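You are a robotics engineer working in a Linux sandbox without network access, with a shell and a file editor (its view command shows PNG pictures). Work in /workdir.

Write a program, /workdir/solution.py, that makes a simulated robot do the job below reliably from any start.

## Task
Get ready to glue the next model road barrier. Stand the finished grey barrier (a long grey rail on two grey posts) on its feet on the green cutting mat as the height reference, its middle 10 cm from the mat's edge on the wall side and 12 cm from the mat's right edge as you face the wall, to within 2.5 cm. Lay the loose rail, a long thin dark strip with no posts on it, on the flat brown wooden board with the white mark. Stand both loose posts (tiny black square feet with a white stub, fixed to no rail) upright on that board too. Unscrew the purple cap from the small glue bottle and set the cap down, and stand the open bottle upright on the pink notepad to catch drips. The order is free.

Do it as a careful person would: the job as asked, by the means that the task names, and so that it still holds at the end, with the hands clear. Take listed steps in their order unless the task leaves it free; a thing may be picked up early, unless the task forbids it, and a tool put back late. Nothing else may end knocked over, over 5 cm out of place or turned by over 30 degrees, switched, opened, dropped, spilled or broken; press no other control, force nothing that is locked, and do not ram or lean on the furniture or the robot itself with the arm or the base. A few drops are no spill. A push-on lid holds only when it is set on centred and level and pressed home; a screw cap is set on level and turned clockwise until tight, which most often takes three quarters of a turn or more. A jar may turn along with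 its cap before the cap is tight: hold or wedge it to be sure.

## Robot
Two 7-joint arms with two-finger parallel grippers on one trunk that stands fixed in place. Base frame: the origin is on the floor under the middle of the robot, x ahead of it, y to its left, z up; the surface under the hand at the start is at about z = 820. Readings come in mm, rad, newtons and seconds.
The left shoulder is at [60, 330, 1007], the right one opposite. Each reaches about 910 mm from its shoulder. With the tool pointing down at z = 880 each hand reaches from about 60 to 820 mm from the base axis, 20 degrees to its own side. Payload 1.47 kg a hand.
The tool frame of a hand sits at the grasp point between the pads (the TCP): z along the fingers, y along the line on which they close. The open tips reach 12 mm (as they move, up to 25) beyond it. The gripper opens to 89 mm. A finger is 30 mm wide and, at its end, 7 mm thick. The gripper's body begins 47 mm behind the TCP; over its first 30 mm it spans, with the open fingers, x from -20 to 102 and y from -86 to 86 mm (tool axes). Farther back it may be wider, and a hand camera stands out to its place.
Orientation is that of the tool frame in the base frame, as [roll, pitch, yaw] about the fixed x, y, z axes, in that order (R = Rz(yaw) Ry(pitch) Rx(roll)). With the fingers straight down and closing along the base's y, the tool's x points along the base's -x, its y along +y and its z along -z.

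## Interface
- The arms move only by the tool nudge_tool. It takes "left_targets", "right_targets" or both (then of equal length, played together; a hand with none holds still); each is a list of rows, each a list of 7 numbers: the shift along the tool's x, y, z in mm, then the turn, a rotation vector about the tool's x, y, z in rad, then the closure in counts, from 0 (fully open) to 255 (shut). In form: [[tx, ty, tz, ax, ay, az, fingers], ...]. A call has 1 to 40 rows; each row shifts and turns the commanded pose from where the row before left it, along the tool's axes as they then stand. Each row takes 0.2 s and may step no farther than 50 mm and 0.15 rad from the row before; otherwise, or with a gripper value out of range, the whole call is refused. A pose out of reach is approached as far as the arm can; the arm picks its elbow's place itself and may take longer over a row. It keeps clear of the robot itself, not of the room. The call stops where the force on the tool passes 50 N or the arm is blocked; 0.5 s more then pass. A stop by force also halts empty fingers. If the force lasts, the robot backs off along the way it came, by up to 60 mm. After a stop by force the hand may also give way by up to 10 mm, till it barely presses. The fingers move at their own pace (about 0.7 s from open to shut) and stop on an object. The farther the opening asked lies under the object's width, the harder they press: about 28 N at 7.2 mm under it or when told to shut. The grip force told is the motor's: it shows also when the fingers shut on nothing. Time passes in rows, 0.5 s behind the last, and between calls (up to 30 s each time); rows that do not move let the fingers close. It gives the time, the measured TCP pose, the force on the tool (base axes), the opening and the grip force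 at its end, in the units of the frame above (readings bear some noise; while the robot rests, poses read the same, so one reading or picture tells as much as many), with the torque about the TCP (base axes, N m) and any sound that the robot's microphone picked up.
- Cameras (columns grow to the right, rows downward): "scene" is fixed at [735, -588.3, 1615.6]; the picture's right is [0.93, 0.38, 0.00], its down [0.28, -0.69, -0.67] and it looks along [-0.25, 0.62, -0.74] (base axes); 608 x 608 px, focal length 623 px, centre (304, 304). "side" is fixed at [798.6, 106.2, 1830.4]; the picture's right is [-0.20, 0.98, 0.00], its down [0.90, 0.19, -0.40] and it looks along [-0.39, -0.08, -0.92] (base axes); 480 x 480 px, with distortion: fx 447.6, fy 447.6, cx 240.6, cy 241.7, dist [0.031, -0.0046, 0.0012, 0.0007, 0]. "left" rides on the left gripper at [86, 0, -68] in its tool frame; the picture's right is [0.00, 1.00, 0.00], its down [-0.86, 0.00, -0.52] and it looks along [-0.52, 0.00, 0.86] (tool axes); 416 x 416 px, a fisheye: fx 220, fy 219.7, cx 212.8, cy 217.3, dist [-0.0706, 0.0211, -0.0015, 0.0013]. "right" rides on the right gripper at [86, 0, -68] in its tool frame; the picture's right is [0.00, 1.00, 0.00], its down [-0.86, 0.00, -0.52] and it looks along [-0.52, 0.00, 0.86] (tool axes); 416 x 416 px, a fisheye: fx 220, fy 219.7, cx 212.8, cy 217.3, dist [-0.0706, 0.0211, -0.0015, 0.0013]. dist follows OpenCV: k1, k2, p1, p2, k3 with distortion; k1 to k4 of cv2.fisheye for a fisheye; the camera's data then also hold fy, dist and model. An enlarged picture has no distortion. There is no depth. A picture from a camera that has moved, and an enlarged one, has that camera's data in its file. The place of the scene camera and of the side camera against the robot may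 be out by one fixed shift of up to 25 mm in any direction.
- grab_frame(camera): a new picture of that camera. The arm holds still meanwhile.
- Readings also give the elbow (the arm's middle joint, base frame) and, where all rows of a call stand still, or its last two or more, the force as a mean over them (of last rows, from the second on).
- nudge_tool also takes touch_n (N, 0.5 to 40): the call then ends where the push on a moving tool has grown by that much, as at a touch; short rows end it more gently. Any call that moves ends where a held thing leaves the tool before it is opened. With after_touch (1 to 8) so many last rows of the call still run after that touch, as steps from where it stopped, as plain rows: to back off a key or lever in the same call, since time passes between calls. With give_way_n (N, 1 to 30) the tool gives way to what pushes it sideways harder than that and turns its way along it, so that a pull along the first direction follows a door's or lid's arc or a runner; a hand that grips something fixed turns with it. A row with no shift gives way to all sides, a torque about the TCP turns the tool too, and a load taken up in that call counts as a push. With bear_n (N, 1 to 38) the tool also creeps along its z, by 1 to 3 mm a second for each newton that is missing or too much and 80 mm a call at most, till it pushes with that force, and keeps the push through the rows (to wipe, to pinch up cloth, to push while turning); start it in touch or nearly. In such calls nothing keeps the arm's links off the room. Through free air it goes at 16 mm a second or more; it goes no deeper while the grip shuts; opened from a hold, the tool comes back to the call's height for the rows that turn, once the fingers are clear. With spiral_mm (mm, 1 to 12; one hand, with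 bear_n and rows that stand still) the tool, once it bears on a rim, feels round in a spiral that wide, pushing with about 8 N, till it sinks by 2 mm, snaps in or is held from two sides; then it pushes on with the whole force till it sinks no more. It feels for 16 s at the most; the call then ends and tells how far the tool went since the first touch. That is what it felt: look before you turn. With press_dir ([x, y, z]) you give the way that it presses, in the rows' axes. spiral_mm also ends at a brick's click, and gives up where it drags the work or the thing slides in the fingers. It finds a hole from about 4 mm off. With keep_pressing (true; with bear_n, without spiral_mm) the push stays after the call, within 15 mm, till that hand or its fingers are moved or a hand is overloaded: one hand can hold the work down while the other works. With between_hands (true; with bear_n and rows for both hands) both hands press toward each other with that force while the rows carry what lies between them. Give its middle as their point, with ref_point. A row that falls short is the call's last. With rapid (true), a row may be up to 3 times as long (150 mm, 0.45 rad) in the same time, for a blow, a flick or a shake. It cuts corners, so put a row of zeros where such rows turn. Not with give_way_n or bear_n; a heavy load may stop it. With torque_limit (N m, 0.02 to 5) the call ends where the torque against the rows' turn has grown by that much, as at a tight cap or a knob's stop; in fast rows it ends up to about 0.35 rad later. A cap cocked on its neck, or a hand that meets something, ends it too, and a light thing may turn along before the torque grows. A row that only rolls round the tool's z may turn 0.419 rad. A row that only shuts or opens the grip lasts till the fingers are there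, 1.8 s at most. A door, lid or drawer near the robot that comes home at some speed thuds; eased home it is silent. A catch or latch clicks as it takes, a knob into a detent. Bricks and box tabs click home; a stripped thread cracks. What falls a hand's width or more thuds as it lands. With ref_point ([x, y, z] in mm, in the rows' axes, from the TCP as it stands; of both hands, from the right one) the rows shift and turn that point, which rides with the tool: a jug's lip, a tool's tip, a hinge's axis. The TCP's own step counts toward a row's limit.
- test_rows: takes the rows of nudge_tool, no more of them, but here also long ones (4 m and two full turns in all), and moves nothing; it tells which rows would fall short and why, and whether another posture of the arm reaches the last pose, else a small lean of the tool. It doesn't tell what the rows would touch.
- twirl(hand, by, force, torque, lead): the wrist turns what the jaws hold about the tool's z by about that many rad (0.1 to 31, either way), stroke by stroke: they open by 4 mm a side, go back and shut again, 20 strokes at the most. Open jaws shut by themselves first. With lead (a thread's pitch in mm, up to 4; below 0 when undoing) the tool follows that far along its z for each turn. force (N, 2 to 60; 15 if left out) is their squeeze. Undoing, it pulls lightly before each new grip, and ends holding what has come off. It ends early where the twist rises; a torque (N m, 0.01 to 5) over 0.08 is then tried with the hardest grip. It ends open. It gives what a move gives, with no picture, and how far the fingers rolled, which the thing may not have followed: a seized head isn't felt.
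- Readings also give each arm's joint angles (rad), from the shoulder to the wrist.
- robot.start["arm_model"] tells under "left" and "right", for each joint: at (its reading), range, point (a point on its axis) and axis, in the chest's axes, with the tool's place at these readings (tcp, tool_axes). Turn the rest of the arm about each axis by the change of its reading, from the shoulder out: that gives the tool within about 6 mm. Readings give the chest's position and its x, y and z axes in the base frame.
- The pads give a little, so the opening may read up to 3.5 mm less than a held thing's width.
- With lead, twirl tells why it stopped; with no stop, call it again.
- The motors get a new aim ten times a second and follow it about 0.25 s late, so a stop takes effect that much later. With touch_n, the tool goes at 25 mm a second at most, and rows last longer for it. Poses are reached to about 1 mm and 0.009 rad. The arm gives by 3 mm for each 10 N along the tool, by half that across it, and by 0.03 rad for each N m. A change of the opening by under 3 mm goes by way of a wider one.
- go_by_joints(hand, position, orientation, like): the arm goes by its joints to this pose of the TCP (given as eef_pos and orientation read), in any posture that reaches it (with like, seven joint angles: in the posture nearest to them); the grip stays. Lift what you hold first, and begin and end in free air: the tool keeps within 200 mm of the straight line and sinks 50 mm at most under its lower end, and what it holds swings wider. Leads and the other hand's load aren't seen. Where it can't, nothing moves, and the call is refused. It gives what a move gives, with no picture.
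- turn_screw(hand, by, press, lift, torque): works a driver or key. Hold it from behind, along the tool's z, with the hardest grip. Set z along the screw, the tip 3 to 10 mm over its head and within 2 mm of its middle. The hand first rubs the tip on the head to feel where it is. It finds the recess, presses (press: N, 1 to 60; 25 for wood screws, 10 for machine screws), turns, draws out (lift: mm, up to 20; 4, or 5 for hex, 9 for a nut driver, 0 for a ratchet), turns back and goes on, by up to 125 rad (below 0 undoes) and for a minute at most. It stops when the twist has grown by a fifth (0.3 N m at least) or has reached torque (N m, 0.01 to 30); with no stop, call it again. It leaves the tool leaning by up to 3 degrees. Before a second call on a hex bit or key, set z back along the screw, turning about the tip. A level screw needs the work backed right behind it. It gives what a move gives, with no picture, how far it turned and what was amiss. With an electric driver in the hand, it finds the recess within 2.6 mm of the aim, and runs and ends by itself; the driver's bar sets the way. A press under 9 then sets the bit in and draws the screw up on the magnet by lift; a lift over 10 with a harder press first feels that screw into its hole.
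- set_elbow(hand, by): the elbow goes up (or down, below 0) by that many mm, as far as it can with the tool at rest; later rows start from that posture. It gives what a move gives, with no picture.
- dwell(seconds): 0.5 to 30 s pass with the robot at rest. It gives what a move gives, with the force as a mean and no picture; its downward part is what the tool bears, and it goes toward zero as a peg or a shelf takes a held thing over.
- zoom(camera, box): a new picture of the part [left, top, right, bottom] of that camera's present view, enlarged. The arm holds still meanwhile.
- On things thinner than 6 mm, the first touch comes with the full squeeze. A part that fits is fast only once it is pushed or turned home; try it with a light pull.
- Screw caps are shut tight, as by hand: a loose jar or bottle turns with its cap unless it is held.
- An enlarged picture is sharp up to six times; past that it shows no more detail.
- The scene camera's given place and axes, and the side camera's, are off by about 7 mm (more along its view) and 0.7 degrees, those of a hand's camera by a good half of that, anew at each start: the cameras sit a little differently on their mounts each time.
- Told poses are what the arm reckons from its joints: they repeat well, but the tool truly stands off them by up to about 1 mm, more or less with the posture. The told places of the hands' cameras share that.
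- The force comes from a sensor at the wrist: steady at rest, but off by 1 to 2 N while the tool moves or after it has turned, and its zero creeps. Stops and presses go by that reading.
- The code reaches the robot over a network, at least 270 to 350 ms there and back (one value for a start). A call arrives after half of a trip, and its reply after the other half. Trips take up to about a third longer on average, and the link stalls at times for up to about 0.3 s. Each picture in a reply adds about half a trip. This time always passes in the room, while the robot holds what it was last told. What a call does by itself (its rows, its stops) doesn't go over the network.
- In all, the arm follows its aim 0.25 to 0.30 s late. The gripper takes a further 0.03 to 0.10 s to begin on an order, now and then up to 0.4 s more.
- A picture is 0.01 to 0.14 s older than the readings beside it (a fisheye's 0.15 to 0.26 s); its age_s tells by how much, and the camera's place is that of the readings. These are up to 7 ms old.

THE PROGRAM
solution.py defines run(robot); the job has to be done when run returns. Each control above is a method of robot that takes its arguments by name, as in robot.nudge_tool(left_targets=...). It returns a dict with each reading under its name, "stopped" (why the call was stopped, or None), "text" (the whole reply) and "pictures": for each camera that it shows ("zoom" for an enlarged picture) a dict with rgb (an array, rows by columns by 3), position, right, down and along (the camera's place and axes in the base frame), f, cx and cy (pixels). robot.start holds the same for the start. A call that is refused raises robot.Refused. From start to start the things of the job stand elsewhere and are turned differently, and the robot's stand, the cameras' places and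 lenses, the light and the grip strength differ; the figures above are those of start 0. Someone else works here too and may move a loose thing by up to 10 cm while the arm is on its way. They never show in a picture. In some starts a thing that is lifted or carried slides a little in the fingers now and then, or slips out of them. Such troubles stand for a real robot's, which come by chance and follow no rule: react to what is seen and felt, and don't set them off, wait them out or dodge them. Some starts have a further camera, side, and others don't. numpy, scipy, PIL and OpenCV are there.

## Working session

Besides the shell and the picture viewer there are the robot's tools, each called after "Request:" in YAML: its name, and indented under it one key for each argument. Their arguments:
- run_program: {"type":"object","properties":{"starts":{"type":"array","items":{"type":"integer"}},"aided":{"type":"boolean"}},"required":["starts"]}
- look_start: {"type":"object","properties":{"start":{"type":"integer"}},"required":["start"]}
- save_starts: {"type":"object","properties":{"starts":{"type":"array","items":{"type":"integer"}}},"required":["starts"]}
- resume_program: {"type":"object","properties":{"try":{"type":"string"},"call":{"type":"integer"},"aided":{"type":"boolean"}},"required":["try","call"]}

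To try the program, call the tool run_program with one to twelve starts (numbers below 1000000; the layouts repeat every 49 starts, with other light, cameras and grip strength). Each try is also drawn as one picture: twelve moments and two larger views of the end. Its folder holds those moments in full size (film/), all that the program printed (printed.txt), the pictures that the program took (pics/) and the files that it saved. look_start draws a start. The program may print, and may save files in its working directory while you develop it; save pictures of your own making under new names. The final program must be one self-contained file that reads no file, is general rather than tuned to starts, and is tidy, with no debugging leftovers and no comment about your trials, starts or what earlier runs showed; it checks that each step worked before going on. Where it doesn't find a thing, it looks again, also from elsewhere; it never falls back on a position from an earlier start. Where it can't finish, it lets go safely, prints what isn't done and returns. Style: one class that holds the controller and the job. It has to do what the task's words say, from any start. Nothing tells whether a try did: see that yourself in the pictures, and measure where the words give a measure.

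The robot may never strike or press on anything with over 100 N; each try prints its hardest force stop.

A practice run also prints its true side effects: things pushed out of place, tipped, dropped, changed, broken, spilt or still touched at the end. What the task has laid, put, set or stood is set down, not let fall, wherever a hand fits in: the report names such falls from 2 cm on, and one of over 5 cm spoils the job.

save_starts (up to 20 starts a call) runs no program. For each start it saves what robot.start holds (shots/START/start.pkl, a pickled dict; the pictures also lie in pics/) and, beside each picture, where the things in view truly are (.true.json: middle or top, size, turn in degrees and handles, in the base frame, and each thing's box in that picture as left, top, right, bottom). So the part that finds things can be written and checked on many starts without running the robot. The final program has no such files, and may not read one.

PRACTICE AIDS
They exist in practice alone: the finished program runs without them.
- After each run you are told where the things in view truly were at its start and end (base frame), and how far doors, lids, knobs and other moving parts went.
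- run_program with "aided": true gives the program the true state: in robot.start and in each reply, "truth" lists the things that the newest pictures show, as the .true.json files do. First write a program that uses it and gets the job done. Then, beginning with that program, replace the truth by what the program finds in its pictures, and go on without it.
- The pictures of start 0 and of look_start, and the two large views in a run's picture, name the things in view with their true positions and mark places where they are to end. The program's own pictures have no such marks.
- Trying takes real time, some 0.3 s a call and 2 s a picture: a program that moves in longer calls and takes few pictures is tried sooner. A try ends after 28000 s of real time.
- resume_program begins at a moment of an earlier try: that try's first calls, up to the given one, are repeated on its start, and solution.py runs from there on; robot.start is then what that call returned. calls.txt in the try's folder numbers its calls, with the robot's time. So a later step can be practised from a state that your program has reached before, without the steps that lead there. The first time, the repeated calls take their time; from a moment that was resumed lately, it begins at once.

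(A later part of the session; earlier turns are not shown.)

```bash
cd /workdir && sed -n 420,860p main.py
```

```text
        # The bench's wood sets the white balance and the brightness.
        r, g, b = np.moveaxis(rgb, 2, 0)
        wood = seen & (g < 0.9 * r) & (g > 0.68 * r) & (b < 0.78 * g) & (b > 0.55 * g) & (r > 70)
        if wood.sum() > 500:
            rgb *= [1, 0.8, 0.55] / np.percentile(rgb[wood], 80, axis=0)
        else:
            rgb /= 190
        r, g, b = np.moveaxis(rgb, 2, 0)
        value = rgb.max(2)
        chroma = value - rgb.min(2)
        level = value + 0.05
        lit = [ramp((np.minimum(r, b) - g) / level, 0.02, 0.16), ramp(g, 0.8, 0.65), ramp(b / (r + 0.02), 0.3, 0.45)]
        shaded = [ramp((r - g) / level, 0.32, 0.4), ramp(b / (g + 0.02), 0.6, 0.75), ramp(b / level, 0.22, 0.3),
                  ramp(r, 0.14, 0.2), ramp(g, 0.33, 0.25)]
        purple = grown(np.maximum(np.min(lit, 0), np.min(shaded, 0)), 1)
        white = np.min([ramp(chroma / level, 0.36, 0.22), ramp(value, 0.45, 0.65),
                        ramp((r - g) / level, 0.24, 0.16)], 0)
        broad = np.ones((int(36 * VIEW_F / (eye[2] - TABLE)) | 1,) * 2, np.uint8)      # as the floor, unlike a part
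        neutral = cv2.morphologyEx(ramp(chroma, 0.42, 0.08), cv2.MORPH_TOPHAT, broad)
        wooden = (seen & (g < 0.92 * r) & (b < 0.85 * g) & (r > 0.25)).astype(np.float32)
        around = cv2.blur(r * wooden, (41, 41)) / (cv2.blur(wooden, (41, 41)) + 1e-3)
        grey = np.minimum(neutral, ramp(value, 1.0, 0.6))
        channels = {
            "green": ramp((g - r) / level, -0.15, 0.3),
            "brown": np.where(wooden > 0, ramp(r / (around + 1e-3), 1.15, 0.85), 0.4),
            "pink": np.minimum(ramp((b - g) / level, -0.2, 0.05), ramp((r - np.maximum(g, b)) / level, 0.05, 0.12)),
            "neutral": neutral,
            "grey": grey,
            "grey or blue": np.maximum(grey, ramp((b - np.maximum(r, g)) / level, 0.05, 0.25)),
            "purple": purple,
            "glue": np.minimum(purple + white, 1),
            "white": white,
        }
        channels = {colour: (255 * image).astype(np.uint8) for colour, image in channels.items()}
        return SimpleNamespace(shot=shot, eye=eye, seen=seen, rgb=rgb, channels=channels)

    @staticmethod
    def pixels(view, points):
        offset = points - view.eye
        return VIEW_C + VIEW_F * offset[..., :2] / np.maximum(-offset[..., 2:], 20)

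    def sample(self, view, image, points):
        """The image's values at those of the points that the view shows, and which those are."""
        column, row = np.rint(self.pixels(view, points)).astype(int).clip(0, 2 * VIEW_C - 1).T
        shown = view.seen[row, column] & (np.minimum(row, column) > 0) & (np.maximum(row, column) < 2 * VIEW_C - 1)
        return image[row[shown], column[shown]], shown

    # ------------------------------------------------------------------ finding things

    def silhouette(self, view, kind, at, scale=1.0):
        """A thing's outline in a view, the band in which it is compared, and their top left pixel."""
        outlines = [scale * self.pixels(view, placed(part, at)) for part in MODELS[kind].parts]
        rim = int(np.clip((18 if kind == "mat" else 6) * scale * VIEW_F / max(view.eye[2] - at[2], 20), 3, 18))
        corner = np.floor(np.vstack(outlines).min(0)).astype(int) - rim - 1
        size = np.ceil(np.vstack(outlines).max(0)).astype(int) + rim + 2 - corner
        image = np.zeros(size[::-1], np.uint8)
        for outline in outlines:
            cv2.fillConvexPoly(image, cv2.convexHull(((outline - corner) * 16).astype(np.int32)), 255, cv2.LINE_AA, 4)
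        band = cv2.morphologyEx(image, cv2.MORPH_GRADIENT, np.ones((2 * rim + 1,) * 2, np.uint8)) > 127
        return image, band, corner

    def agreement(self, view, kind, at):
        """Correlation of a thing's outline with a view, and the share of the outline in sight."""
        image, band, corner = self.silhouette(view, kind, at)
        low, high = corner.clip(0, 2 * VIEW_C), (corner + image.shape[::-1]).clip(0, 2 * VIEW_C)
        if (high <= low).any():
            return 0.0, 0.0
        window = np.s_[low[1]:high[1], low[0]:high[0]]
        inner = np.s_[low[1] - corner[1]:high[1] - corner[1], low[0] - corner[0]:high[0] - corner[0]]
        shown = band[inner] & view.seen[window]
        if shown.sum() < 30:
            return 0.0, 0.0
        drawn, found = image[inner][shown] / 255, view.channels[MODELS[kind].colour][window][shown] / 255
        covariance = np.mean((drawn - drawn.mean()) * found)
        return covariance / np.sqrt((drawn.var() + 1e-3) * (found.var() + 4e-3)), shown.sum() / band.sum()

    def fit(self, views, kind, at, stride=3.0):
        """Refine a thing's place till its outline agrees best with the views."""
        shape = MODELS[kind]
        at = np.array(at, float)
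        moves = [[1, 0, 0, 0], [0, 1, 0, 0]]
        if shape.symmetry:
            moves.append([0, 0, 0, np.degrees(1 / shape.radius)])
        if kind.endswith("rail") and len(views) > 1:
            moves.append([0, 0, 1, 0])
        moves = np.array(moves, float)

        def misfit(amounts):
            if np.abs(amounts).max() > 25:
                return 1.0
            scores, shares = np.array([self.agreement(view, kind, at + amounts @ moves) for view in views]).T
            return -(scores @ shares) / (shares.sum() + 1e-6)

        simplex = stride * np.vstack([np.zeros(len(moves)), np.eye(len(moves))])
        best = optimize.minimize(misfit, simplex[0], method="Nelder-Mead",
                                 options={"initial_simplex": simplex, "xatol": 0.15, "fatol": 2e-3, "maxfev": 160})
        at += best.x @ moves
        share = max(self.agreement(view, kind, at)[1] for view in views)
        return SimpleNamespace(kind=kind, at=at, score=-best.fun, share=share)

    def guesses(self, view, kind, near=None, count=5):
        """Rough places of a kind of thing, from sliding and turning its outline over a view."""
        shape = MODELS[kind]
        foot = TABLE if near is None else near[2]
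        depth = view.eye[2] - foot
        scale = min(1.0, depth / VIEW_F / max(shape.radius / 42, 1.5))
        colour = {"glue": "purple", "neutral": "grey"}.get(shape.colour, shape.colour)
        image = np.where(view.seen, view.channels[colour] / 255, 0.3).astype(np.float32)
        image = cv2.resize(image, None, fx=scale, fy=scale, interpolation=cv2.INTER_AREA)
        best, best_yaw = np.zeros_like(image), np.zeros_like(image)
        for yaw in range(0, max(shape.symmetry, 1), 3 if shape.radius > 80 else 15):
            drawn, band, corner = self.silhouette(view, kind, [*view.eye[:2], foot, yaw], scale)
            kernel = (band * (drawn - drawn[band].mean())).astype(np.float32)
            anchor = tuple(int(round(scale * VIEW_C - c)) for c in corner)
            response = cv2.filter2D(image, -1, 2 * kernel / np.abs(kernel).sum(), anchor=anchor)
            best_yaw[response > best] = yaw
            best = np.maximum(best, response)
        peaks = np.argwhere((best == ndimage.maximum_filter(best, 11)) & (best > 0.15))
        levels = [part[:, 2].mean() for part in shape.parts[::2]] if colour == "purple" else [0.0]
        props = np.array([0.0, 15.0, 30.0] if kind.endswith("rail") else [0.0])
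        places = []
        for row, column in sorted(peaks, key=lambda peak: -best[tuple(peak)]):
            slope = ((np.array([column, row]) + 0.5) / scale - 0.5 - VIEW_C) / VIEW_F
            spot = view.eye[:2] + slope * depth
            ground = TABLE if kind in SURFACES else self.ground(spot)
            for level, z in product(levels, ground + props):
                at = np.r_[view.eye[:2] + slope * (view.eye[2] - z - level), z, best_yaw[row, column]]
                in_reach = min(apart(at, shoulder) for shoulder in SHOULDER.values()) < 900
                if in_reach and (near is None or apart(at, near) < 140):
                    places.append(at)
        return places[:count * len(levels) * len(props)]

    def genuine(self, view, thing):
        """Tell a thing from others of like outline by its colours and by what adjoins it."""
        def values(image, xs, ys, z, turn=0):
            return self.sample(view, image, placed(box(xs, ys, [z]), thing.at + [0, 0, 0, turn]))[0]

        def painted(ys, z):
            _, green, blue = values(view.rgb, np.r_[-100:101:2], ys, z).T
            return (blue > 1.2 * green + 0.02).sum() > 0.1 * len(blue)

        def sole(x, y):
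            plate = values(view.rgb[..., 1], x + np.r_[-5:6], y + np.r_[-5:6], 19)
            return len(plate) > 100 and plate.std() < 0.1 * (plate.mean() + 0.05)

        if thing.kind == "board":
            face = values(view.rgb, np.r_[-115:116:10], np.r_[-40:41:10], 9)
            mark = values(view.channels["white"], np.r_[-10:11:2], np.r_[-10:11:2], 9)
            wooden = (face[:, 2] < 0.68 * face[:, 0]).sum() > 0.6 * len(face)
            return wooden and (len(mark) < 90 or mark.mean() > 64)
        if thing.kind.endswith("bottle"):
            x, _, z = MODELS[thing.kind].parts[2].mean(0)
            neck = values(view.channels["purple"], x + np.r_[-3:4], np.r_[-3:4], z)
            return ((neck > 127).sum() > 0.5 * len(neck)) != ("open" in thing.kind)
        if thing.kind == "fallen cap":
            top = values(view.rgb, [MODELS[thing.kind].parts[0][:, 0].max()], np.r_[-3:4], 13)
            return (top[:, :2].max(1) < 0.15).sum() < 4
        if thing.kind == "barrier":
            feet = values(view.rgb, np.r_[-78:-61:2, 62:79:2], np.r_[-2:9:2], 3)
            grey = (feet.min(1) > np.maximum(0.14, 0.6 * feet.max(1))) & (feet.min(1) < 0.7)
            return grey.sum() > 0.25 * len(feet) and not (painted([-8, -7, -6], 14) or sole(-70, 0) or sole(70, 0))
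        if thing.kind == "upturned barrier":
            return sole(-8, -70) or sole(-8, 70)
        if thing.kind.endswith("rail"):
            cuts = [values(view.rgb[..., 0], x + np.r_[-7:8], np.r_[-12:13], 2) for x in range(-90, 91, 15)]
            cuts = [cut.reshape(15, 25).mean(0) for cut in cuts if len(cut) == 15 * 25]
            widths = sorted(darkening(cut).sum() for cut in cuts if min(cut[0], cut[-1]) > 0.5)
            even = len(widths) > 3 and widths[1] > 0.62 * np.median(widths)
            return even and painted([-4, -2, 0, 2, 4], 2) == (thing.kind == "upturned rail")
        if thing.kind == "post":
            around = values(view.rgb, np.r_[-30:31:4], np.r_[-30:31:4], 0)
            shade = view.rgb[..., around.sum(0).argmax()]
            for turn in (0, 90):
                cuts = [values(shade, [x], np.r_[-20:21], 13, turn) for x in (-28, -24, -20, 20, 24, 28)]
                if sum(len(cut) > 0 and darkening(cut).max() < 0.2 for cut in cuts) < 2:
                    return False
            foot = values(view.rgb[..., 0], np.r_[-9:10], np.r_[-9:10], 3)
            stub = values(view.rgb, np.r_[-5:6], np.r_[-5:6], 19)
            return (foot < 0.5).sum() > 0.2 * len(foot) and stub.min(1).max(initial=0) > 0.55
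        return True

    def credible(self, view, thing, least_share):
        return thing.score > MODELS[thing.kind].least_score and thing.share > least_share and self.genuine(view, thing)

    def detect(self, view, kind, least_share, near=None):
        """The things of a kind that a view shows, best first."""
        starts = self.guesses(view, kind, near, 2 if kind in SURFACES else 8 if kind == "post" else 4)
        found = [self.fit([view], kind, at) for at in starts + ([] if near is None else [near])]
        return distinct(thing for thing in found if self.credible(view, thing, least_share))

    # ------------------------------------------------------------------ the bench as known

    @staticmethod
    def covers(surface, point, margin=0.0):
        """Whether the point lies over a flat thing, at least `margin` from its edges."""
        local = placed([[*(point[:2] - surface.at[:2]), 0]], [0, 0, 0, -surface.at[3]])[0]
        return (np.abs(local[:2]) < MODELS[surface.kind].parts[0].max(0)[:2] - margin).all()

    def ground(self, point):
        return TABLE + max((MODELS[name].height for name in SURFACES
                            if name in self.things and self.covers(self.things[name], point)), default=0)

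    def vacant(self, name, at):
        """Whether a thing can be at this place, with nothing else known to stand there."""
        others = [thing for other, thing in self.things.items() if other != name and other not in SURFACES]
        around = np.linalg.norm(GRID - at[:2], axis=2) < 6
        return name in SURFACES or (np.maximum(self.clutter, self.relief(others))[around] > at[2] + 6).mean() < 0.3

    def gather(self, views, kind):
        """The things of a kind that the views agree on, best first."""
        sightings = [thing for view in views for thing in self.detect(view, kind, 0.5 if kind == "mat" else 0.7)]
        tried, found = [], []
        for sighting in sorted(sightings, key=lambda thing: -thing.score * thing.share):
            if all(np.linalg.norm(sighting.at[:3] - at[:3]) > 8 for at in tried):
                tried.append(sighting.at)
                witnesses = sorted((view for view in views if self.agreement(view, kind, sighting.at)[1] > 0.45),
                                   key=lambda view: np.linalg.norm(view.eye - sighting.at[:3]))[:3]
                thing = self.fit(witnesses, kind, sighting.at)
                fits = [self.fit([view], kind, thing.at, 1.5) for view in witnesses]
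                votes = [seen.score - 0.3 * (not self.genuine(view, seen)) - 0.02 * max(apart(seen.at, thing.at) - 5, 0)
                         for view, seen in zip(witnesses, fits)]
                thing.score = (sum(votes) + 0.3) / (len(votes) + 0.5)
                if thing.score > MODELS[kind].least_score - 0.05:
                    found.append(thing)
        return distinct(found)

    def mat_edges(self, view, mat):
        """Points on the mat's edges in a view: the ray to each, the edge's turn and its distance from the middle."""
        length, depth, _ = MODELS["mat"].parts[0].max(0)
        greenness = view.rgb[..., 1] - view.rgb[..., 0]
        edges = []
        for turn in range(0, 360, 90):
            distance, span = (depth, length) if turn % 180 else (length, depth)
            for along in np.arange(25 - span, span - 20, 12):
                line = placed(box(distance + np.r_[-25:25:0.5], [along], [2]), mat.at + [0, 0, 0, turn])
                values, shown = self.sample(view, greenness, line)
                if shown.all() and values[:10].mean() > 0.1 and values[-10:].mean() < -0.05:
                    point = line[ndimage.gaussian_filter1d(values, 4, order=1).argmin()]
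                    edges.append([*(point - view.eye), turn, distance])
        return np.reshape(edges, (-1, 5))

    def calibrate(self, views):
        """Solve for how each hand's camera sits on its mount, so that all views of the mat's edges agree."""
        mats = distinct(mat for view in views for mat in self.detect(view, "mat", 0.6))
        if not mats:
            return
        mat = mats[0]
        edges = [self.mat_edges(view, mat) for view in views]
        doubt = np.tile([4.0, 4.0, 4.0, 0.007, 0.007, 0.007], 2)

        def errors(unknown):
            return dict(zip(SHOULDER, (unknown[:12] * doubt).reshape(2, 6)))

        def residuals(unknown):
            middle, yaw, fringe = mat.at[:2] + unknown[12:14], mat.at[3] + unknown[14], unknown[15]
            misses = [unknown[:12], 0.01 * unknown[12:]]
            for view, seen in zip(views, edges):
                eye, axes = self.camera(view.shot, errors(unknown)[view.shot.hand])
                rays = seen[:, :3] @ self.camera(view.shot, self.lens_error[view.shot.hand])[1] @ axes.T
                points = eye[:2] + rays[:, :2] * (TABLE + 2 - eye[2]) / rays[:, 2:] - middle
                miss = (points * heading(yaw + seen[:, 3]).T).sum(1) - seen[:, 4]
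                misses.append(miss * 300 / np.linalg.norm(rays, axis=1) - fringe)
            return np.concatenate(misses)

        self.lens_error = errors(optimize.least_squares(residuals, np.zeros(16), loss="soft_l1", f_scale=0.7).x)

    def chart(self, views):
        """Bound the height of all other things: a point is free if some view sees bare surface through it."""
        bare = []
        for view in views:
            r, g, b = np.moveaxis(cv2.GaussianBlur(view.rgb, (0, 0), 1.0), 2, 0)
            rough = cv2.blur(np.abs(view.rgb[..., 0] - cv2.blur(view.rgb[..., 0], (5, 5))), (5, 5)) > 0.035
            rough = grown(1 - grown(1 - rough.astype(np.uint8), 7), 9) > 0
            wood = (r > 0.55) & (np.abs(g - 0.79 * r) < 0.07 * r) & (np.abs(b - 0.53 * r) < 0.11 * r) & ~rough
            mat = (cv2.blur(view.channels["green"], (5, 5)) > 153) & (g > 0.4) & (g < 0.95) & (b < 1.12 * g)
            mat |= (grown(mat.astype(np.uint8), 4) & grown(wood.astype(np.uint8), 4)) > 0
            bare.append(grown(cv2.medianBlur(1 - (wood | mat).astype(np.uint8), 3), 2) == 0)
        heights = np.full(GRID.shape[:2], TABLE, np.float32)
        solid = np.ones(heights.shape, bool)
        levels = (0, 8, 14, 20, 27, 35, 45, 60, 80, 105, 135, 170)
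        for level, above in zip(levels, levels[1:]):
            points = np.c_[GRID[solid], np.full(solid.sum(), TABLE + level)]
            free = np.zeros(len(points), bool)
            for view, image in zip(views, bare):
                through, shown = self.sample(view, image, points)
                free[shown] |= through
            solid[solid] = ~free
            if level == 0:
                labels, _ = ndimage.label(ndimage.binary_opening(~solid, iterations=2))
                bench = np.argwhere(labels == 1 + np.bincount(labels.ravel(), minlength=2)[1:].argmax())
                self.on_table = cv2.fillConvexPoly(np.zeros(solid.shape, np.uint8),
                                                   cv2.convexHull(bench[:, ::-1].astype(np.int32)), 1) > 0
                solid &= ndimage.binary_erosion(self.on_table, iterations=2)
            heights[solid] = TABLE + above
        for thing in self.things.values():
            if thing.kind != "mat":
                heights[grown(self.relief([thing]), 3 + MODELS[thing.kind].height // 50) > TABLE] = TABLE
        rail = self.things.get("rail")
        if rail and rail.at[2] > self.ground(rail.at) + 10:
            # Its ends hang free, and what holds its middle up may look just like the bench.
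            heights[cells(placed(filled(slab(220, 70, 0, 1), 2), rail.at))] = TABLE
            heights[cells(placed(filled(slab(66, 120, 0, 1), 2), rail.at))] = rail.at[2] + 3
        self.clutter = heights

    @staticmethod
    def relief(things):
        heights = np.full(GRID.shape[:2], TABLE, np.float32)
        for thing in things:
            for part in MODELS[thing.kind].parts:
                outline = (placed(part, thing.at)[:, 1::-1] - GRID[0, 0, ::-1]) / CELL
                mask = cv2.fillConvexPoly(np.zeros(heights.shape, np.uint8),
                                          cv2.convexHull((outline * 16).astype(np.int32)), 1, cv2.LINE_8, 4) > 0
                heights[mask] = np.maximum(heights[mask], thing.at[2] + part[:, 2].max())
        return heights

    def height_map(self, margin, without=()):
        """Heights of all that is on the bench, and of a hand that holds it there, widened by a margin."""
        things = [thing for name, thing in self.things.items() if name not in without]
        heights = np.maximum(self.clutter, self.relief(things))
        for hand, load in self.held.items():
            if load.name not in without:
                body = np.vstack([filled(part, 3) for part in hand_boxes(self.width(hand))])
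                body = self.pose[hand][:3] + body @ self.axes[hand].T
                np.maximum.at(heights, cells(body), body[:, 2])
        return grown(heights, margin / CELL)

    # ------------------------------------------------------------------ looking

    def nearer_hand(self, at):
        return min(SHOULDER, key=lambda hand: apart(at, SHOULDER[hand]) + 0.3 * apart(at, self.pose[hand]))

    def hover(self, hand, spot, height, turn=0):
        """Bring a hand's camera over a spot, or as near as the arm goes with ease."""
        outward = bearing(spot - SHOULDER[hand][:2])
        eye = SHOULDER[hand][:2] + min(apart(spot, SHOULDER[hand]), 760) * heading(outward)
        self.fly(hand, [*(eye - 60 * heading(outward + turn)), height, outward + turn, 15])

    def look_round(self, stations):
        shots = []
        for hand, poses in stations.items():
            self.park(OTHER[hand])
            self.rise(hand)
            self.opening[hand] = WIDE
            for pose in poses:
                self.move(hand, pose)
                shots.append(self.snapshot(hand))
        return shots

    def guises(self, name):
        """The kinds as which a thing may show: once known, it may have been opened or have toppled."""
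        noun = name.split()[-1]
        return [kind for kind in MODELS if kind.endswith(noun)] if name in self.things else [noun]

    def identify(self, views, name):
        """Pick a thing out from the views of the bench. False if they don't show it."""
        found = distinct(thing for kind in self.guises(name) for thing in self.gather(views, kind)
                         if self.vacant(name, thing.at))
        if found:
            self.things[name] = found[0]
        return bool(found)

    def survey(self):
        """Look the whole bench over, find the things and chart what else stands about."""
        shots = [self.snapshot(hand, self.robot.start["pictures"][hand]) for hand in SHOULDER]
        for stations in SURVEYS:
            shots += self.look_round(stations)
            self.calibrate([self.view(shot) for shot in shots])
            views = [self.view(shot) for shot in shots]
            sought = [name for name in (*SURFACES, *DESTINATIONS) if name not in (*self.things, "cap")]
            if all([self.identify(views, name) for name in sought]):
                break
        self.chart(views)

    def follow(self, view, name, least_share):
        """A known thing as a view shows it, where it was or else nearby; None if it is not to be seen."""
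        thing = self.things[name]
        least_score = MODELS[thing.kind].least_score
        there = self.fit([view], thing.kind, thing.at)
        if thing.kind == "fallen cap" and not self.genuine(view, there):
            # What was taken for its top is its dark mouth.
            middle = placed(MODELS[thing.kind].parts[0], there.at).mean(0)
            there.at += [*(2 * (middle - there.at[:3])[:2]), 0, 180]
        unmoved = apart(there.at, thing.at) < 8 and there.share > least_share
        trust = unmoved * (there.score - 0.15 * (not self.genuine(view, there)))
        if trust > least_score + 0.15:
            return there
        kinds = self.guises(name) if view.eye[2] > TABLE + 200 else [thing.kind]      # a close view confuses them
        nearby = distinct(seen for kind in kinds for seen in self.detect(view, kind, max(least_share, 0.4), thing.at))
        for seen in nearby:
            if seen.score > trust + 0.05 and (apart(seen.at, thing.at) < 8 or self.vacant(name, seen.at)):
                return seen
        return there if unmoved and there.score > 0.75 * least_score else None

    def glance(self, hand, wanted, least_share=0.6):
        """Take a picture and follow the wanted thing, and any other that was moved. True if it was seen."""
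        view = self.view(self.snapshot(hand))
        loads = [load.name for load in self.held.values()]
        self.sighted.discard(wanted)
        for name, thing in self.things.items():
            steep = apart(view.eye, thing.at) < 0.7 * (view.eye[2] - TABLE)
            if name == wanted or name not in loads and steep and self.agreement(view, thing.kind, thing.at)[1] > 0.95:
                now = self.follow(view, name, least_share if name == wanted else 0.9)
                if now:
                    self.sighted.add(name)
                    if apart(now.at, thing.at) > 10 or now.kind != thing.kind or name == wanted and not loads:
                        thing.at, thing.kind = now.at, now.kind
        return wanted in self.sighted

    def gauge_rail(self):
        """Measure how high the rail's middle lies: where the lines of sight from either side of it cross."""
        rail, places, slants = self.things["rail"], [], []
        hand, across = self.nearer_hand(rail.at), heading(rail.at[3] + 90)
        for side in (-50, 50):
            self.hover(hand, rail.at[:2] + side * across, 960)
            view = self.view(self.snapshot(hand))
            seen = distinct(self.fit([view], "rail", rail.at + [*(by * across), 0, 0]) for by in (-6, 0, 6))[0]
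            if seen.score < 0.8 * MODELS["rail"].least_score:
                raise RuntimeError("the rail is not where it was")
            places.append(seen.at)
            slants.append(np.r_[seen.at[:3] - view.eye, 0] / (seen.at[2] - view.eye[2]))
        higher = (places[1] - places[0])[:2] @ across / ((slants[0] - slants[1])[:2] @ across)
        rail.at = np.mean(places, 0) + np.clip(higher, -40, 40) * np.mean(slants, 0)
        if rail.at[2] < self.ground(rail.at) + 6:
            rail.at[2] = self.ground(rail.at)

    def find(self, name):
        """Look at a thing from above; if it isn't there, from other sides, and then all over the bench."""
        if name in self.sighted:
            return
        for turn, height in ((0, 960), (70, 1020)) if name in self.things else ():
            hand = self.nearer_hand(self.things[name].at)
            self.hover(hand, self.things[name].at[:2], height, turn)
            if self.glance(hand, name):
                return
        for stations in SURVEYS:
            if self.identify([self.view(shot) for shot in self.look_round(stations)], name):
                return
        raise RuntimeError(f"the {name} is nowhere to be seen")

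    # ------------------------------------------------------------------ planning
```

```bash
cd /workdir && sed -n 860,1300p main.py
```

```text
    # ------------------------------------------------------------------ planning

    def free_spots(self, name, near):
        """Level places for a thing, on the bench or the mat and clear of all else, each with its cost."""
        thing, heights = self.things[name], self.height_map(0, [name])
        level = self.on_table & (heights < TABLE + 4) & (grown(heights, 1) == heights)
        clearance = CELL * ndimage.distance_transform_edt(level)
        outline = np.vstack([filled(part, 20) for part in MODELS[thing.kind].parts])
        yaws = range(-90, 91, 30) if thing.kind in FALLEN else thing.at[3] + np.array([0, -30, 30])
        spots = np.reshape([[*point, heights[cells(point)], yaw]
                            for point in GRID[::4, ::4][clearance[::4, ::4] > 25] for yaw in yaws], (-1, 4))
        room = clearance[cells(placed(outline, spots))].min(1)
        costs = 0.2 * np.linalg.norm(spots[:, :2] - near, axis=1) - room.clip(0, 42) + 3 * (spots[:, 2] - TABLE)
        return [(spots[i], costs[i]) for i in np.argsort(costs) if room[i] > 12][:50 * len(yaws)]

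    def barrier_spot(self):
        """10 cm from the mat's edge on the wall side and 12 cm from its right edge."""
        mat = self.things["mat"].at
        half_length, half_depth, top = MODELS["mat"].parts[0].max(0)
        return placed([[half_depth - 100, 120 - half_length, top]], [*mat[:3], wrapped(mat[3] + 90, 180)])[0]

    def goals(self, name):
        """The places where a thing may end, each with its cost."""
        if name == "cap":
            return self.free_spots(name, self.things[name].at[:2])
        surface = self.things[DESTINATIONS[name]]
        if name == "barrier":
            return [(np.r_[self.barrier_spot(), surface.at[3] + yaw], 0) for yaw in range(0, 360, 10)]
        if name == "bottle":
            spots = [(0, 0, yaw, 0) for yaw in range(0, 360, 20)]
        elif name == "rail":
            spots = [(0, y, yaw, abs(abs(y) - 28) / 2) for y in (-28, -14, 14, 28) for yaw in (0, 180)]
        else:
            spots = [(x, y, yaw, abs(x) - 80 + 20 * (y > 0)) for x in (-100, -80, 80, 100) for y in (-20, 20)
                     for yaw in range(0, 360, 30)]
        top = MODELS[surface.kind].height
        return [(np.r_[placed([[x, y, top]], surface.at)[0], surface.at[3] + yaw], cost) for x, y, yaw, cost in spots]

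    def in_place(self, name):
        thing = self.things[name]
        if name == "cap":
            return self.ground(thing.at) < TABLE + 4
        if name == "barrier":
            return apart(thing.at, self.barrier_spot()) < 15
        outline = placed(MODELS[thing.kind].parts[0], thing.at)
        surface = self.things[DESTINATIONS[name]]
        return thing.kind != "upturned rail" and all(self.covers(surface, point, 4) for point in outline)

    def effort(self, hand, pose, points, maps):
        """What a pose costs: without bound if out of reach or blocked, more if crowded, awkward or tried before."""
        if not all(self.reaches(hand, raised(pose, by)) for by in (0, 45)) or lift_needed(points, pose, maps[0]) > 1:
            return np.inf
        crowding = sum(cost for cost, heights in zip((60, 12, 12), maps[1:]) if lift_needed(points, pose, heights) > 1)
        twist = abs(pose[3] - bearing(pose[:3] - SHOULDER[hand]))
        repeats = sum(np.abs(pose - earlier).max() < 5 for earlier in self.tried)
        strain = max(self.stretch(hand, pose) - (REACH - 12), 0)
        return crowding + 20 * repeats + 2 * strain + 0.05 * twist + 0.02 * apart(pose, SHOULDER[hand])

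    def clearance_maps(self, name):
        return [self.height_map(margin, [name]) for margin in (0, 4, 8, 16)]

    def best_release(self, hand, name, grasp, goals, maps):
        """The cost and pose of the best way to set a thing down with this grasp."""
        thing = self.things[name]
        points, facing = laden_points(thing.kind, grasp), hand_pose(hand, grasp, thing.at)[3]
        options = [(np.inf, None)]
        for goal, cost in goals:
            pose = hand_pose(hand, grasp, goal)
            cost += self.effort(hand, pose, points, maps) + 0.05 * abs(pose[3] - facing)
            if can_right(grasp):
                righted = raised(pose, 2) + RIGHTING
                cost += self.effort(hand, righted, hand_points(round(righted[4]), 45), maps)
            elif thing.kind in FALLEN:
                cost += 300
            options.append((cost, pose))
        return min(options, key=lambda option: option[0])

    def choose_grasp(self, name, goals):
        """The hand and grasp that best take a thing from where it is to one of the goals."""
        thing, maps = self.things[name], self.clearance_maps(name)
        least, best = np.inf, None
        for (grasp, cost), hand in product(GRASPS[thing.kind].options, SHOULDER):
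            points = hand_points(round(grasp[4]), GRASPS[thing.kind].opening)
            cost += self.effort(hand, hand_pose(hand, grasp, thing.at), points, maps)
            if cost + min((extra for _, extra in goals), default=np.inf) < least:
                cost += self.best_release(hand, name, grasp, goals, maps)[0]
                if cost < least:
                    least, best = cost, (hand, grasp)
        if best is None:
            raise RuntimeError(f"no hand can take the {name} to its place")
        return best

    def route(self, hand, end):
        """A low way for the hand's load to a little above a pose, in legs that end before each thing to be cleared."""
        load, start = self.held[hand], self.pose[hand]
        points = laden_points(self.things[load.name].kind, load.grasp)[::2]
        near, wide = self.height_map(4, [load.name]), self.height_map(16, [load.name])
        sideways = heading(bearing(end - start) + 90)
        options = []
        for part, swerve, turned in product((0.2, 0.5, 0.8), range(-150, 151, 50), (0, 0.5, 1)):
            via = start + (end - start) * [part, part, part, turned, 0] + [*(swerve * sideways), 0, 0, 0]
            way = np.vstack([np.linspace(a, b, int(max(apart(a, b) / 16, abs(a[3] - b[3]) / 6)) + 2)
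                             for a, b in ((start, via), (via, end))])
            # Close neighbours at either end are passed by the narrow margin.
            from_ends = np.minimum(*[np.abs(way - pose) @ [1, 1, 0, 1, 0] for pose in (start, end)])
            lifts = np.where(from_ends < 25, lift_needed(points, way, near).clip(0), lift_needed(points, way, wide))
            lowest = way[:, 2] + lifts
            way[:, 2] = ndimage.maximum_filter1d(lowest, 3)
            risen = np.maximum.accumulate(way[:, 2]) > TABLE + load.grasp[2] + 2
            way[:, 2] += np.where(risen, CARRY_GAP, SKIM_GAP) + load.sag
            if all(self.reaches(hand, pose) for pose in way):
                over_bench = way[:, 2] - load.grasp[2] - TABLE
                legs = np.split(way, np.union1d([1], 1 + np.flatnonzero(np.diff(lowest) > 2)))
                options.append((over_bench.max() + 0.05 * over_bench.sum() + len(way), legs))
        if not options:
            raise RuntimeError(f"there is no way to carry the {load.name}")
        return min(options, key=lambda option: option[0])[1]

    # ------------------------------------------------------------------ handling

    def holds(self, hand, kind):
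        narrowest, widest = GRASPS[kind].widths
        return narrowest < self.width(hand) < widest

    def empty(self, hand):
        return self.opening[hand] > 0 or self.width(hand) < 0.5

    def close_on(self, hand, pose, kind):
        """Bring the open fingers straight down round a thing and shut them on it."""
        self.sighted.clear()
        self.read_pose(hand)
        self.move(hand, [*pose[:2], self.pose[hand][2], *pose[3:]])
        self.grip(hand, GRASPS[kind].opening)
        thin = kind.endswith("rail")
        if self.move(hand, raised(pose, 10 if thin else 0), step=5, touch=6):
            if self.pose[hand][2] > pose[2] + 7:
                raise RuntimeError(f"the fingers met something on their way to the {kind}")
            self.move(hand, raised(self.pose[hand], 1))
        # The thin rail is pinched off a surface only while the finger ends press on that.
        if thin and self.feel_down(hand, pose[2] - (4 if pose[2] < self.ground(pose) + 20 else 0)):
            self.move(hand, raised(self.pose[hand], -2))
        self.grip(hand, 0)
        if not self.holds(hand, kind):
            self.grip(hand, GRASPS[kind].opening)
            raise RuntimeError(f"the fingers missed the {kind}")

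    def take_hold(self, hand, name, grasp):
        """Go over a thing, make sure of its place with a last look, and grip it."""
        thing = self.things[name]
        planned = hand_pose(hand, grasp, thing.at)
        self.tried.append(planned)
        lift = lift_needed(hand_points(round(grasp[4]), WIDE), planned, self.height_map(12))
        self.fly(hand, [*raised(planned, max(45, lift + 15))[:4], max(planned[4], 0)])
        if not self.glance(hand, name, 0.35):
            raise RuntimeError(f"the {name} is no longer under the hand")
        pose = hand_pose(hand, grasp, thing.at)
        if apart(pose, planned) > 7 or abs(pose[3] - planned[3]) > 20:
            raise RuntimeError(f"the {name} is not where it was")
        self.close_on(hand, pose, thing.kind)
        grasp = raised(grasp, self.pose[hand][2] - pose[2])
        self.held[hand] = SimpleNamespace(name=name, grasp=grasp, lifted=False, sag=0)

    def carry(self, hand, end):
        """Take the hand's load to a little above a pose, and feel on the way whether it is still held as it was."""
        load, width = self.held[hand], self.width(hand)
        thing = self.things[load.name]
        if abs(self.pose[hand][4] - end[4]) > 5:
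            self.move(hand, [*self.pose[hand][:4], end[4]])
        for leg in self.route(hand, end):
            step = 24 if load.lifted else 8
            load.lifted = True
            try:
                self.move(hand, *leg, step=step)
            finally:
                thing.at = load_place(load.grasp, self.pose[hand])
            if self.empty(hand):
                raise RuntimeError(f"the {load.name} slipped out of the fingers")
            if self.width(hand) < min(width - 2, GRASPS[thing.kind].widths[0]):
                load.sag = min(thing.at[2] - TABLE, MODELS[thing.kind].height - load.grasp[2] + TIP)
                raise RuntimeError(f"the {load.name} has slid down in the fingers")

    def deliver(self, hand, goals):
        """Carry the hand's load to over the best of the goals."""
        load = self.held[hand]
        cost, pose = self.best_release(hand, load.name, load.grasp, goals, self.clearance_maps(load.name))
        if cost == np.inf:
            raise RuntimeError(f"there is no room for the {load.name}")
        self.carry(hand, pose)

    def set_down(self, hand):
        """Lower the hand's load till it rests, let go of it and draw the hand up."""
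        self.sighted.clear()
        load = self.held.pop(hand)
        thing = self.things[load.name]
        if not self.empty(hand):
            rest = self.ground(thing.at) + load.grasp[2] + load.sag
            if self.pose[hand][2] > rest + CARRY_GAP + 10:
                self.move(hand, raised(self.pose[hand], rest + CARRY_GAP - self.pose[hand][2]), step=3, touch=4)
            self.feel_down(hand, TABLE + load.grasp[2] - 6)
            self.grip(hand, GRASPS[thing.kind].opening)
        thing.at[2] = self.ground(thing.at)
        self.move(hand, raised(self.pose[hand], max(MODELS[thing.kind].height - load.grasp[2], 0) + 35), step=12)

    def let_go(self):
        """After a trouble: set down what is still held, on a free spot, and take both hands away."""
        self.sighted &= set(SURFACES)
        for hand in SHOULDER:
            self.read_pose(hand)
            load = self.held.get(hand)
            with suppress(*self.troubles):
                if load and load.lifted and not self.empty(hand):
                    self.deliver(hand, self.free_spots(load.name, self.things[load.name].at[:2]))
            with suppress(*self.troubles):
                if load:
                    self.set_down(hand)
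                elif self.opening[hand] == 0:
                    self.grip(hand, self.width(hand) + 14)
            try:
                self.park(hand)
            except self.troubles:
                if self.pose[hand][2] > TRAVEL - 10:
                    self.unwind(hand)

    # ------------------------------------------------------------------ the job

    def set_aside(self, name, near):
        """Put a thing on a free spot. A fallen one is stood up there, or else laid so that it can be."""
        thing, spots = self.things[name], self.free_spots(name, near)
        hand, grasp = self.choose_grasp(name, spots)
        self.take_hold(hand, name, grasp)
        self.deliver(hand, spots)
        if can_right(grasp):
            self.move(hand, raised(self.pose[hand], 20), raised(self.pose[hand], 20) + RIGHTING)
            thing.kind = FALLEN[thing.kind]
        self.set_down(hand)

    def turn_rail_over(self, hand):
        """Raise the held rail on end and pass it to the other hand, which will bring it level on its other side."""
        other, load, rail = OTHER[hand], self.held[hand], self.things["rail"]
        along = load.grasp[0] * heading(load.grasp[3])[0]
        grasp = np.array([along + (-60 if along > 0 else 60), 0, 9, 0, load.grasp[4]])
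        facing = bearing(SHOULDER[other] - SHOULDER[hand])
        forward = np.r_[heading(facing), 0, 0, 0]
        giving = np.array([*HANDOVER[:2], HANDOVER[2] + along, facing, load.grasp[4]]) + RIGHTING
        taking = np.array([*HANDOVER[:2], HANDOVER[2] + grasp[0], -facing, grasp[4]]) + RIGHTING
        taking += (load.grasp[2] + grasp[2] - MODELS["rail"].height) * forward
        load.lifted = True
        self.rise(hand)
        self.opening[other] = 40
        for arm, pose in ((hand, giving), (other, taking + 150 * forward)):
            for stage in np.linspace(pose - RIGHTING, pose, 4):
                self.move(arm, stage)
                self.raise_elbow(arm)
        self.move(other, taking, step=5, touch=6)
        self.grip(other, 0)
        if not self.holds(other, "rail"):
            raise RuntimeError("the rail did not pass from hand to hand")
        self.grip(hand, 40)
        self.held[other] = self.held.pop(hand)
        load.grasp, rail.kind, rail.at = grasp, "rail", load_place(grasp, taking)
        self.move(hand, giving - 80 * forward)
        self.park(hand)

    def put_in_place(self, name):
        surface = self.things[DESTINATIONS[name]]
        if name == "rail":
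            self.gauge_rail()
        hand, grasp = self.choose_grasp(name, self.goals(name))
        self.take_hold(hand, name, grasp)
        if self.things[name].kind == "upturned rail":
            self.turn_rail_over(hand)
            hand = OTHER[hand]
        for _ in range(3):
            aimed_at = surface.at
            self.deliver(hand, self.goals(name))
            if not self.glance(hand, surface.kind, 0.1):
                break
            if surface.at is aimed_at:
                self.set_down(hand)
                return
        raise RuntimeError(f"the {surface.kind} is not where it was")

    def plan_unscrewing(self):
        """A side grasp on the bottle for the right hand, and the left hand's poses through one stroke."""
        bottle, maps = self.things["bottle"], self.clearance_maps("bottle")
        options = []
        for facing, tilt, lean in product(range(70, 131, 15), (68, 60), (28, 35, 42)):
            grasp = np.array([0, 0, 30, facing - bottle.at[3], tilt])
            cost = self.effort("right", hand_pose("right", grasp, bottle.at), hand_points(tilt, 45), maps)
            stroke = [raised([*bottle.at[:3], facing - turn, lean], CAP_PINCH) for turn in range(225, 129, -5)]
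            stroke = [pose for pose in stroke if self.reaches("left", pose) and self.reaches("left", raised(pose, 50))]
            if cost < np.inf and len(stroke) > 9:
                cost += 0.3 * abs(facing - 100) + abs(tilt - 68) + abs(lean - 30) - 2 * len(stroke)
                options.append((cost, grasp, stroke))
        return min(options, key=lambda option: option[0])[1:] if options else None

    def unscrew(self, stroke):
        """Turn the cap, stroke by stroke, till a light pull lifts it."""
        self.close_on("left", stroke[0], "cap")
        sweep = stroke[-1][3] - stroke[0][3]
        for turned in np.arange(sweep, 1200, sweep):
            self.move("left", *stroke[1:])
            if turned > 260:
                if not self.move("left", raised(stroke[-1], 7), step=1, touch=4):
                    return
                self.move("left", stroke[-1])
            self.grip("left", GRASPS["cap"].opening)
            self.move("left", stroke[0])
            self.grip("left", 0)
            if not self.holds("left", "cap"):
                break
        raise RuntimeError("the cap does not come off")

    def open_bottle(self):
        self.things.pop("cap", None)
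        if not self.plan_unscrewing():
            self.set_aside("bottle", WORKPLACE)
            self.find_upright("bottle")
        plan = self.plan_unscrewing()
        if not plan:
            raise RuntimeError("the hands cannot both get at the bottle")
        hold, stroke = plan
        bottle = self.things["bottle"]
        self.take_hold("right", "bottle", hold)
        stroke = [np.r_[bottle.at[:2], pose[2:]] for pose in stroke]
        self.move("left", raised(stroke[0], 90) - [*(70 * heading(stroke[0][3])), 0, 0, 0], raised(stroke[0], 45))
        self.unscrew(stroke)

        grasp = np.array([0, 0, CAP_PINCH - CAP_SEAT, 0, stroke[-1][4]])
        bottle.kind = "open bottle"
        self.things["cap"] = SimpleNamespace(kind="cap", at=load_place(grasp, self.pose["left"]))
        self.held["left"] = SimpleNamespace(name="cap", grasp=grasp, lifted=True, sag=0)
        away = heading(self.pose["right"][3])
        self.deliver("left", [(spot, cost) for spot, cost in self.free_spots("cap", bottle.at[:2] + 60 * away)
                              if (spot[:2] - bottle.at[:2]) @ away > 25])
        self.set_down("left")
        self.park("left")
        self.set_down("right")

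    def find_upright(self, name):
        self.find(name)
        for _ in range(3):
            if self.things[name].kind in FALLEN:
                self.set_aside(name, self.things[name].at[:2])
                self.find(name)
        if self.things[name].kind in FALLEN:
            raise RuntimeError(f"the {name} does not stand up")

    def settle(self, name):
        """See whether a thing is in its place, and bring it there if not. True if it was there already."""
        if name in ("cap", "bottle"):
            self.find_upright("bottle")
            if self.things["bottle"].kind == "bottle":
                self.open_bottle()
                self.find("cap")
                return False
        if DESTINATIONS[name]:
            self.find(DESTINATIONS[name])
        self.find_upright(name)
        if self.in_place(name):
            return True
        if DESTINATIONS[name]:
            self.put_in_place(name)
        else:
            self.set_aside(name, self.things[name].at[:2])
        self.find_upright(name)
        if not self.in_place(name):
            raise RuntimeError(f"the {name} did not end in its place")
        return False

    def attempt(self, step, *arguments):
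        """Run a step, and once more after a trouble. Gives its result, or None."""
        for _ in range(2):
            try:
                return step(*arguments)
            except self.troubles as trouble:
                print("Trouble:", trouble)
                self.let_go()
        return None

    def run(self):
        self.attempt(self.survey)
        for _ in range(4):
            undone = [name for name in DESTINATIONS if not self.attempt(self.settle, name)]
            if not undone:
                break
        for hand in SHOULDER:
            self.attempt(self.park, hand)
        print("Not seen in its place: " + ", ".join(undone) if undone else "Everything is in its place.")


def run(robot):
    GluingSetup(robot).run()
```

```bash
cd /workdir && cat dev.py; cat mkres.py; ls runs/028_start99; tail -40 runs/028_start99/trace.txt | cut -c1-220; cat runs/028_start99/printed.txt
```

```text
import pickle as _pk, time as _time, sys as _sys
class _Proxy:
    def __init__(s, r):
        s.r = r; s.start = r.start; s.Refused = r.Refused; s.log = [('start', {}, r.start)]; s.f = open('trace.txt', 'w', buffering=1); s.j = SimpleNamespace(clutter=0, on_table=0)
    def __getattr__(s, n):
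        def call(**k):
            o = getattr(s.r, n)(**k); s.log.append((n, k, o))
            f = _sys._getframe(1); st = []; nm = ""; j = f.f_locals.get("self") or f.f_locals.get("j")
            while f and f.f_code.co_name not in ('run', 'attempt'): st.append(f.f_code.co_name); nm = f.f_locals.get('name', ''); f = f.f_back
            h = 'left' if 'left_targets' in k or 'left' in (k.get('camera'), k.get('hand')) else 'right'
            if n == 'nudge_tool':
                A = Rotation.from_euler('xyz', o[h + '_orientation']).as_matrix()
                P = np.r_[o[h + '_eef_pos'] + PINCH * A[:, 2], wrapped(bearing(A[:, 1]) + 90), np.degrees(np.arctan2(A[2, 0], -A[2, 2]))]
                print(len(s.log) - 1, round(o['time_s']), nm, '<'.join(st[:2] if st[:1] == ["grip"] else st[1:3]), h[0], len(k[h + '_targets']), 'T' if 'touch_n' in k else '', np.round(P, 1).tolist(), 'F', o[h + '_ft_force'], 'w', o[h + '_grip_width'], o[h + '_grasp_force'], (o['stopped'] or '').replace('the force on the tool changed by as much as was asked; the commanded pose now lies on the row\'s line, as far along as the tool got', 'touch'),
                      [l for l in o['text'].split('\n') if not l.startswith(('left_', 'right_', 'time_s', 'chest', 'left joints', 'right joints', 'stopped', 'stops so'))] or '', file=s.f)
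            else:
                print(len(s.log) - 1, nm, n, h, '<'.join(st[1:3]), file=s.f)
                o['belief'] = _pk.dumps((j.things, j.held, j.lens_error, None, j.pose)); o['where'] = (st, _sys._getframe(2).f_locals.get('wanted'))
                s.j = j
            return o
        return call
    def save(s):
        s.f.close(); _pk.dump(s.log, open('log.pkl', 'wb')); _pk.dump((s.j.clutter, s.j.on_table), open('chart.pkl', 'wb'))
_run = run
def run(robot):
    global print
    p = _Proxy(robot); _print = print
    def print(*a, file=None):
        _print(*a, file=file)
        if file is None: _print('##', *a, file=p.f)
    try: _run(p)
    finally: p.save(); print = _print
"""mkres.py run picture_call -> hook text that restores the belief"""
import sys,pickle,zlib,base64
run,n=sys.argv[1],int(sys.argv[2]);L=pickle.load(open(run+'/log.pkl','rb'))
b=base64.b64encode(zlib.compress(pickle.dumps((L[n][2]['belief'],pickle.load(open(run+'/chart.pkl','rb')),L[0][2]['arm_model']))))
print(f'''
import pickle as _p, zlib as _z, base64 as _b
_B,_C,_A=_p.loads(_z.decompress(_b.b64decode({b!r})))
_init=GluingSetup.__init__
def _i(self,robot):
    robot.start.setdefault('arm_model',_A); _init(self,robot)
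    self.things,self.held,self.lens_error,_,_=_p.loads(_B); self.clutter,self.on_table=_C
    for h in SHOULDER: self.pose[h][3]=0; self.read_pose(h)
GluingSetup.__init__=_i; GluingSetup.survey=lambda self:None
''')
calls.txt
chart.pkl
film
film.png
log.pkl
pics
printed.txt
solution.py
trace.txt
144 328 first post set_down<put_in_place l 3  [608.3, 133.8, 886.5, -12.4, 15.2] F [0.2, 0.1, -0.1] w 26.0 0.0  
145 330 first post fly<hover l 5  [552.0, 153.8, 960.1, -19.4, 15.0] F [-0.1, 0.4, -0.5] w 88.8 0.1  
146 first post grab_frame left glance<find
147 334 second post fly<hover l 8  [379.6, 92.8, 960.4, -36.4, 15.2] F [0.5, -0.2, -0.3] w 88.8 0.0  
148 second post grab_frame left glance<find
149 337 second post fly<take_hold l 7  [427.3, 55.5, 882.1, -64.9, -0.2] F [0.5, 0.0, -0.2] w 88.8 0.0  
150 second post grab_frame left glance<take_hold
151 338 second post close_on<take_hold l 1  [428.1, 56.9, 882.1, -64.3, -0.0] F [0.5, 0.2, 0.2] w 88.8 0.1  
152 340 second post grip<close_on l 2  [428.1, 56.8, 882.0, -64.3, -0.0] F [0.2, 0.1, 0.3] w 25.5 0.0  
153 343 second post close_on<take_hold l 10 T [428.4, 56.6, 835.6, -64.4, 0.0] F [-0.1, 0.0, 0.2] w 25.5 0.1  
154 345 second post grip<close_on l 2  [428.4, 56.7, 835.6, -64.4, 0.0] F [0.1, 0.1, 0.4] w 11.2 27.9  
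155 346 second post carry<deliver l 2  [428.3, 56.0, 844.1, -64.4, 0.0] F [-0.1, -0.6, 0.0] w 11.2 28.1  
156 348 second post carry<deliver l 6  [470.8, 33.7, 864.9, -62.1, -0.1] F [-0.1, 0.2, 0.3] w 11.2 27.7  
157 349 second post carry<deliver l 2  [497.0, 19.1, 867.7, -57.3, 0.2] F [-0.1, 0.1, -0.3] w 11.2 27.8  
158 351 second post carry<deliver l 6  [575.5, -22.9, 864.8, -42.3, -0.2] F [0.5, 0.0, -0.1] w 0.0 23.3  
## Trouble: the second post slipped out of the fingers
159 352  set_down<let_go l 4  [574.9, -22.7, 864.4, -42.3, -0.2] F [-0.1, 0.6, -0.2] w 0.0 22.5 stopped in row 1 (left hand): the held thing left the tool; the commanded pose is now the measured one 
160 354  rise<park l 4  [574.4, -23.4, 1000.3, -42.3, 10.0] F [0.1, 0.1, -0.2] w 0.0 22.4  
161 358  park<let_go l 13  [400.5, 399.6, 1030.4, -0.2, 10.1] F [-0.1, -0.2, -0.6] w 0.0 22.8  
162 361 second post fly<hover l 12  [519.1, 86.2, 960.3, -27.9, 15.0] F [1.0, 0.3, 0.0] w 88.8 0.0  
163 second post grab_frame left glance<find
164 364 second post fly<hover l 5  [525.8, 10.5, 960.9, -34.4, 15.2] F [0.1, 0.1, -0.4] w 88.8 0.1  
165 second post grab_frame left glance<find
166 368 second post fly<hover l 12  [526.3, -50.7, 1015.0, 28.5, 14.7] F [0.3, 0.3, -0.6] w 88.8 0.1  ['left hand out of reach, approached as far as the arm can: row 11 (row 11: joint 1 at its end (1 is at the shoulder);
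## Trouble: the left hand fell short of its aim
167 372  park<let_go l 14  [400.0, 399.9, 1031.2, 0.0, 10.3] F [-0.2, -0.3, -0.1] w 88.8 0.0  
168 377 barrier fly<hover r 15  [702.2, -53.2, 960.3, 23.5, 14.8] F [1.0, -0.3, 0.2] w 88.5 0.0  
169 barrier grab_frame right glance<find
170 382 cap fly<hover r 14  [540.5, -425.2, 959.4, -11.2, 14.9] F [0.8, 0.1, 0.3] w 88.5 0.1  
171 cap grab_frame right glance<find
172 386 cap fly<hover r 11  [461.1, -136.5, 959.8, 25.5, 15.2] F [0.9, -0.3, 0.2] w 88.5 0.0  
173 cap grab_frame right glance<find
174 388 rail rise<park r 2  [460.9, -136.5, 999.1, 25.5, 15.2] F [0.7, 0.0, 0.5] w 88.5 0.1  
175 390 rail park<fly r 8  [399.6, -400.2, 1029.2, -0.1, 10.2] F [0.8, 0.2, 0.0] w 88.5 0.0  
176 394 rail fly<hover l 12  [494.0, 92.8, 960.8, -28.7, 15.0] F [0.0, -0.1, 0.0] w 88.8 0.0  
177 rail set_elbow left fly<hover
178 rail grab_frame left glance<find
179 398  rise<park l 2  [493.9, 93.1, 1000.5, -28.6, 15.2] F [0.1, 0.2, -0.1] w 88.8 0.0  
180 401  park l 9  [400.2, 399.5, 1031.7, -0.3, 10.2] F [0.1, 0.2, -0.2] w 88.8 0.1  
## Everything is in its place.
Trouble: the second post slipped out of the fingers
Trouble: the left hand fell short of its aim
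Everything is in its place.
```

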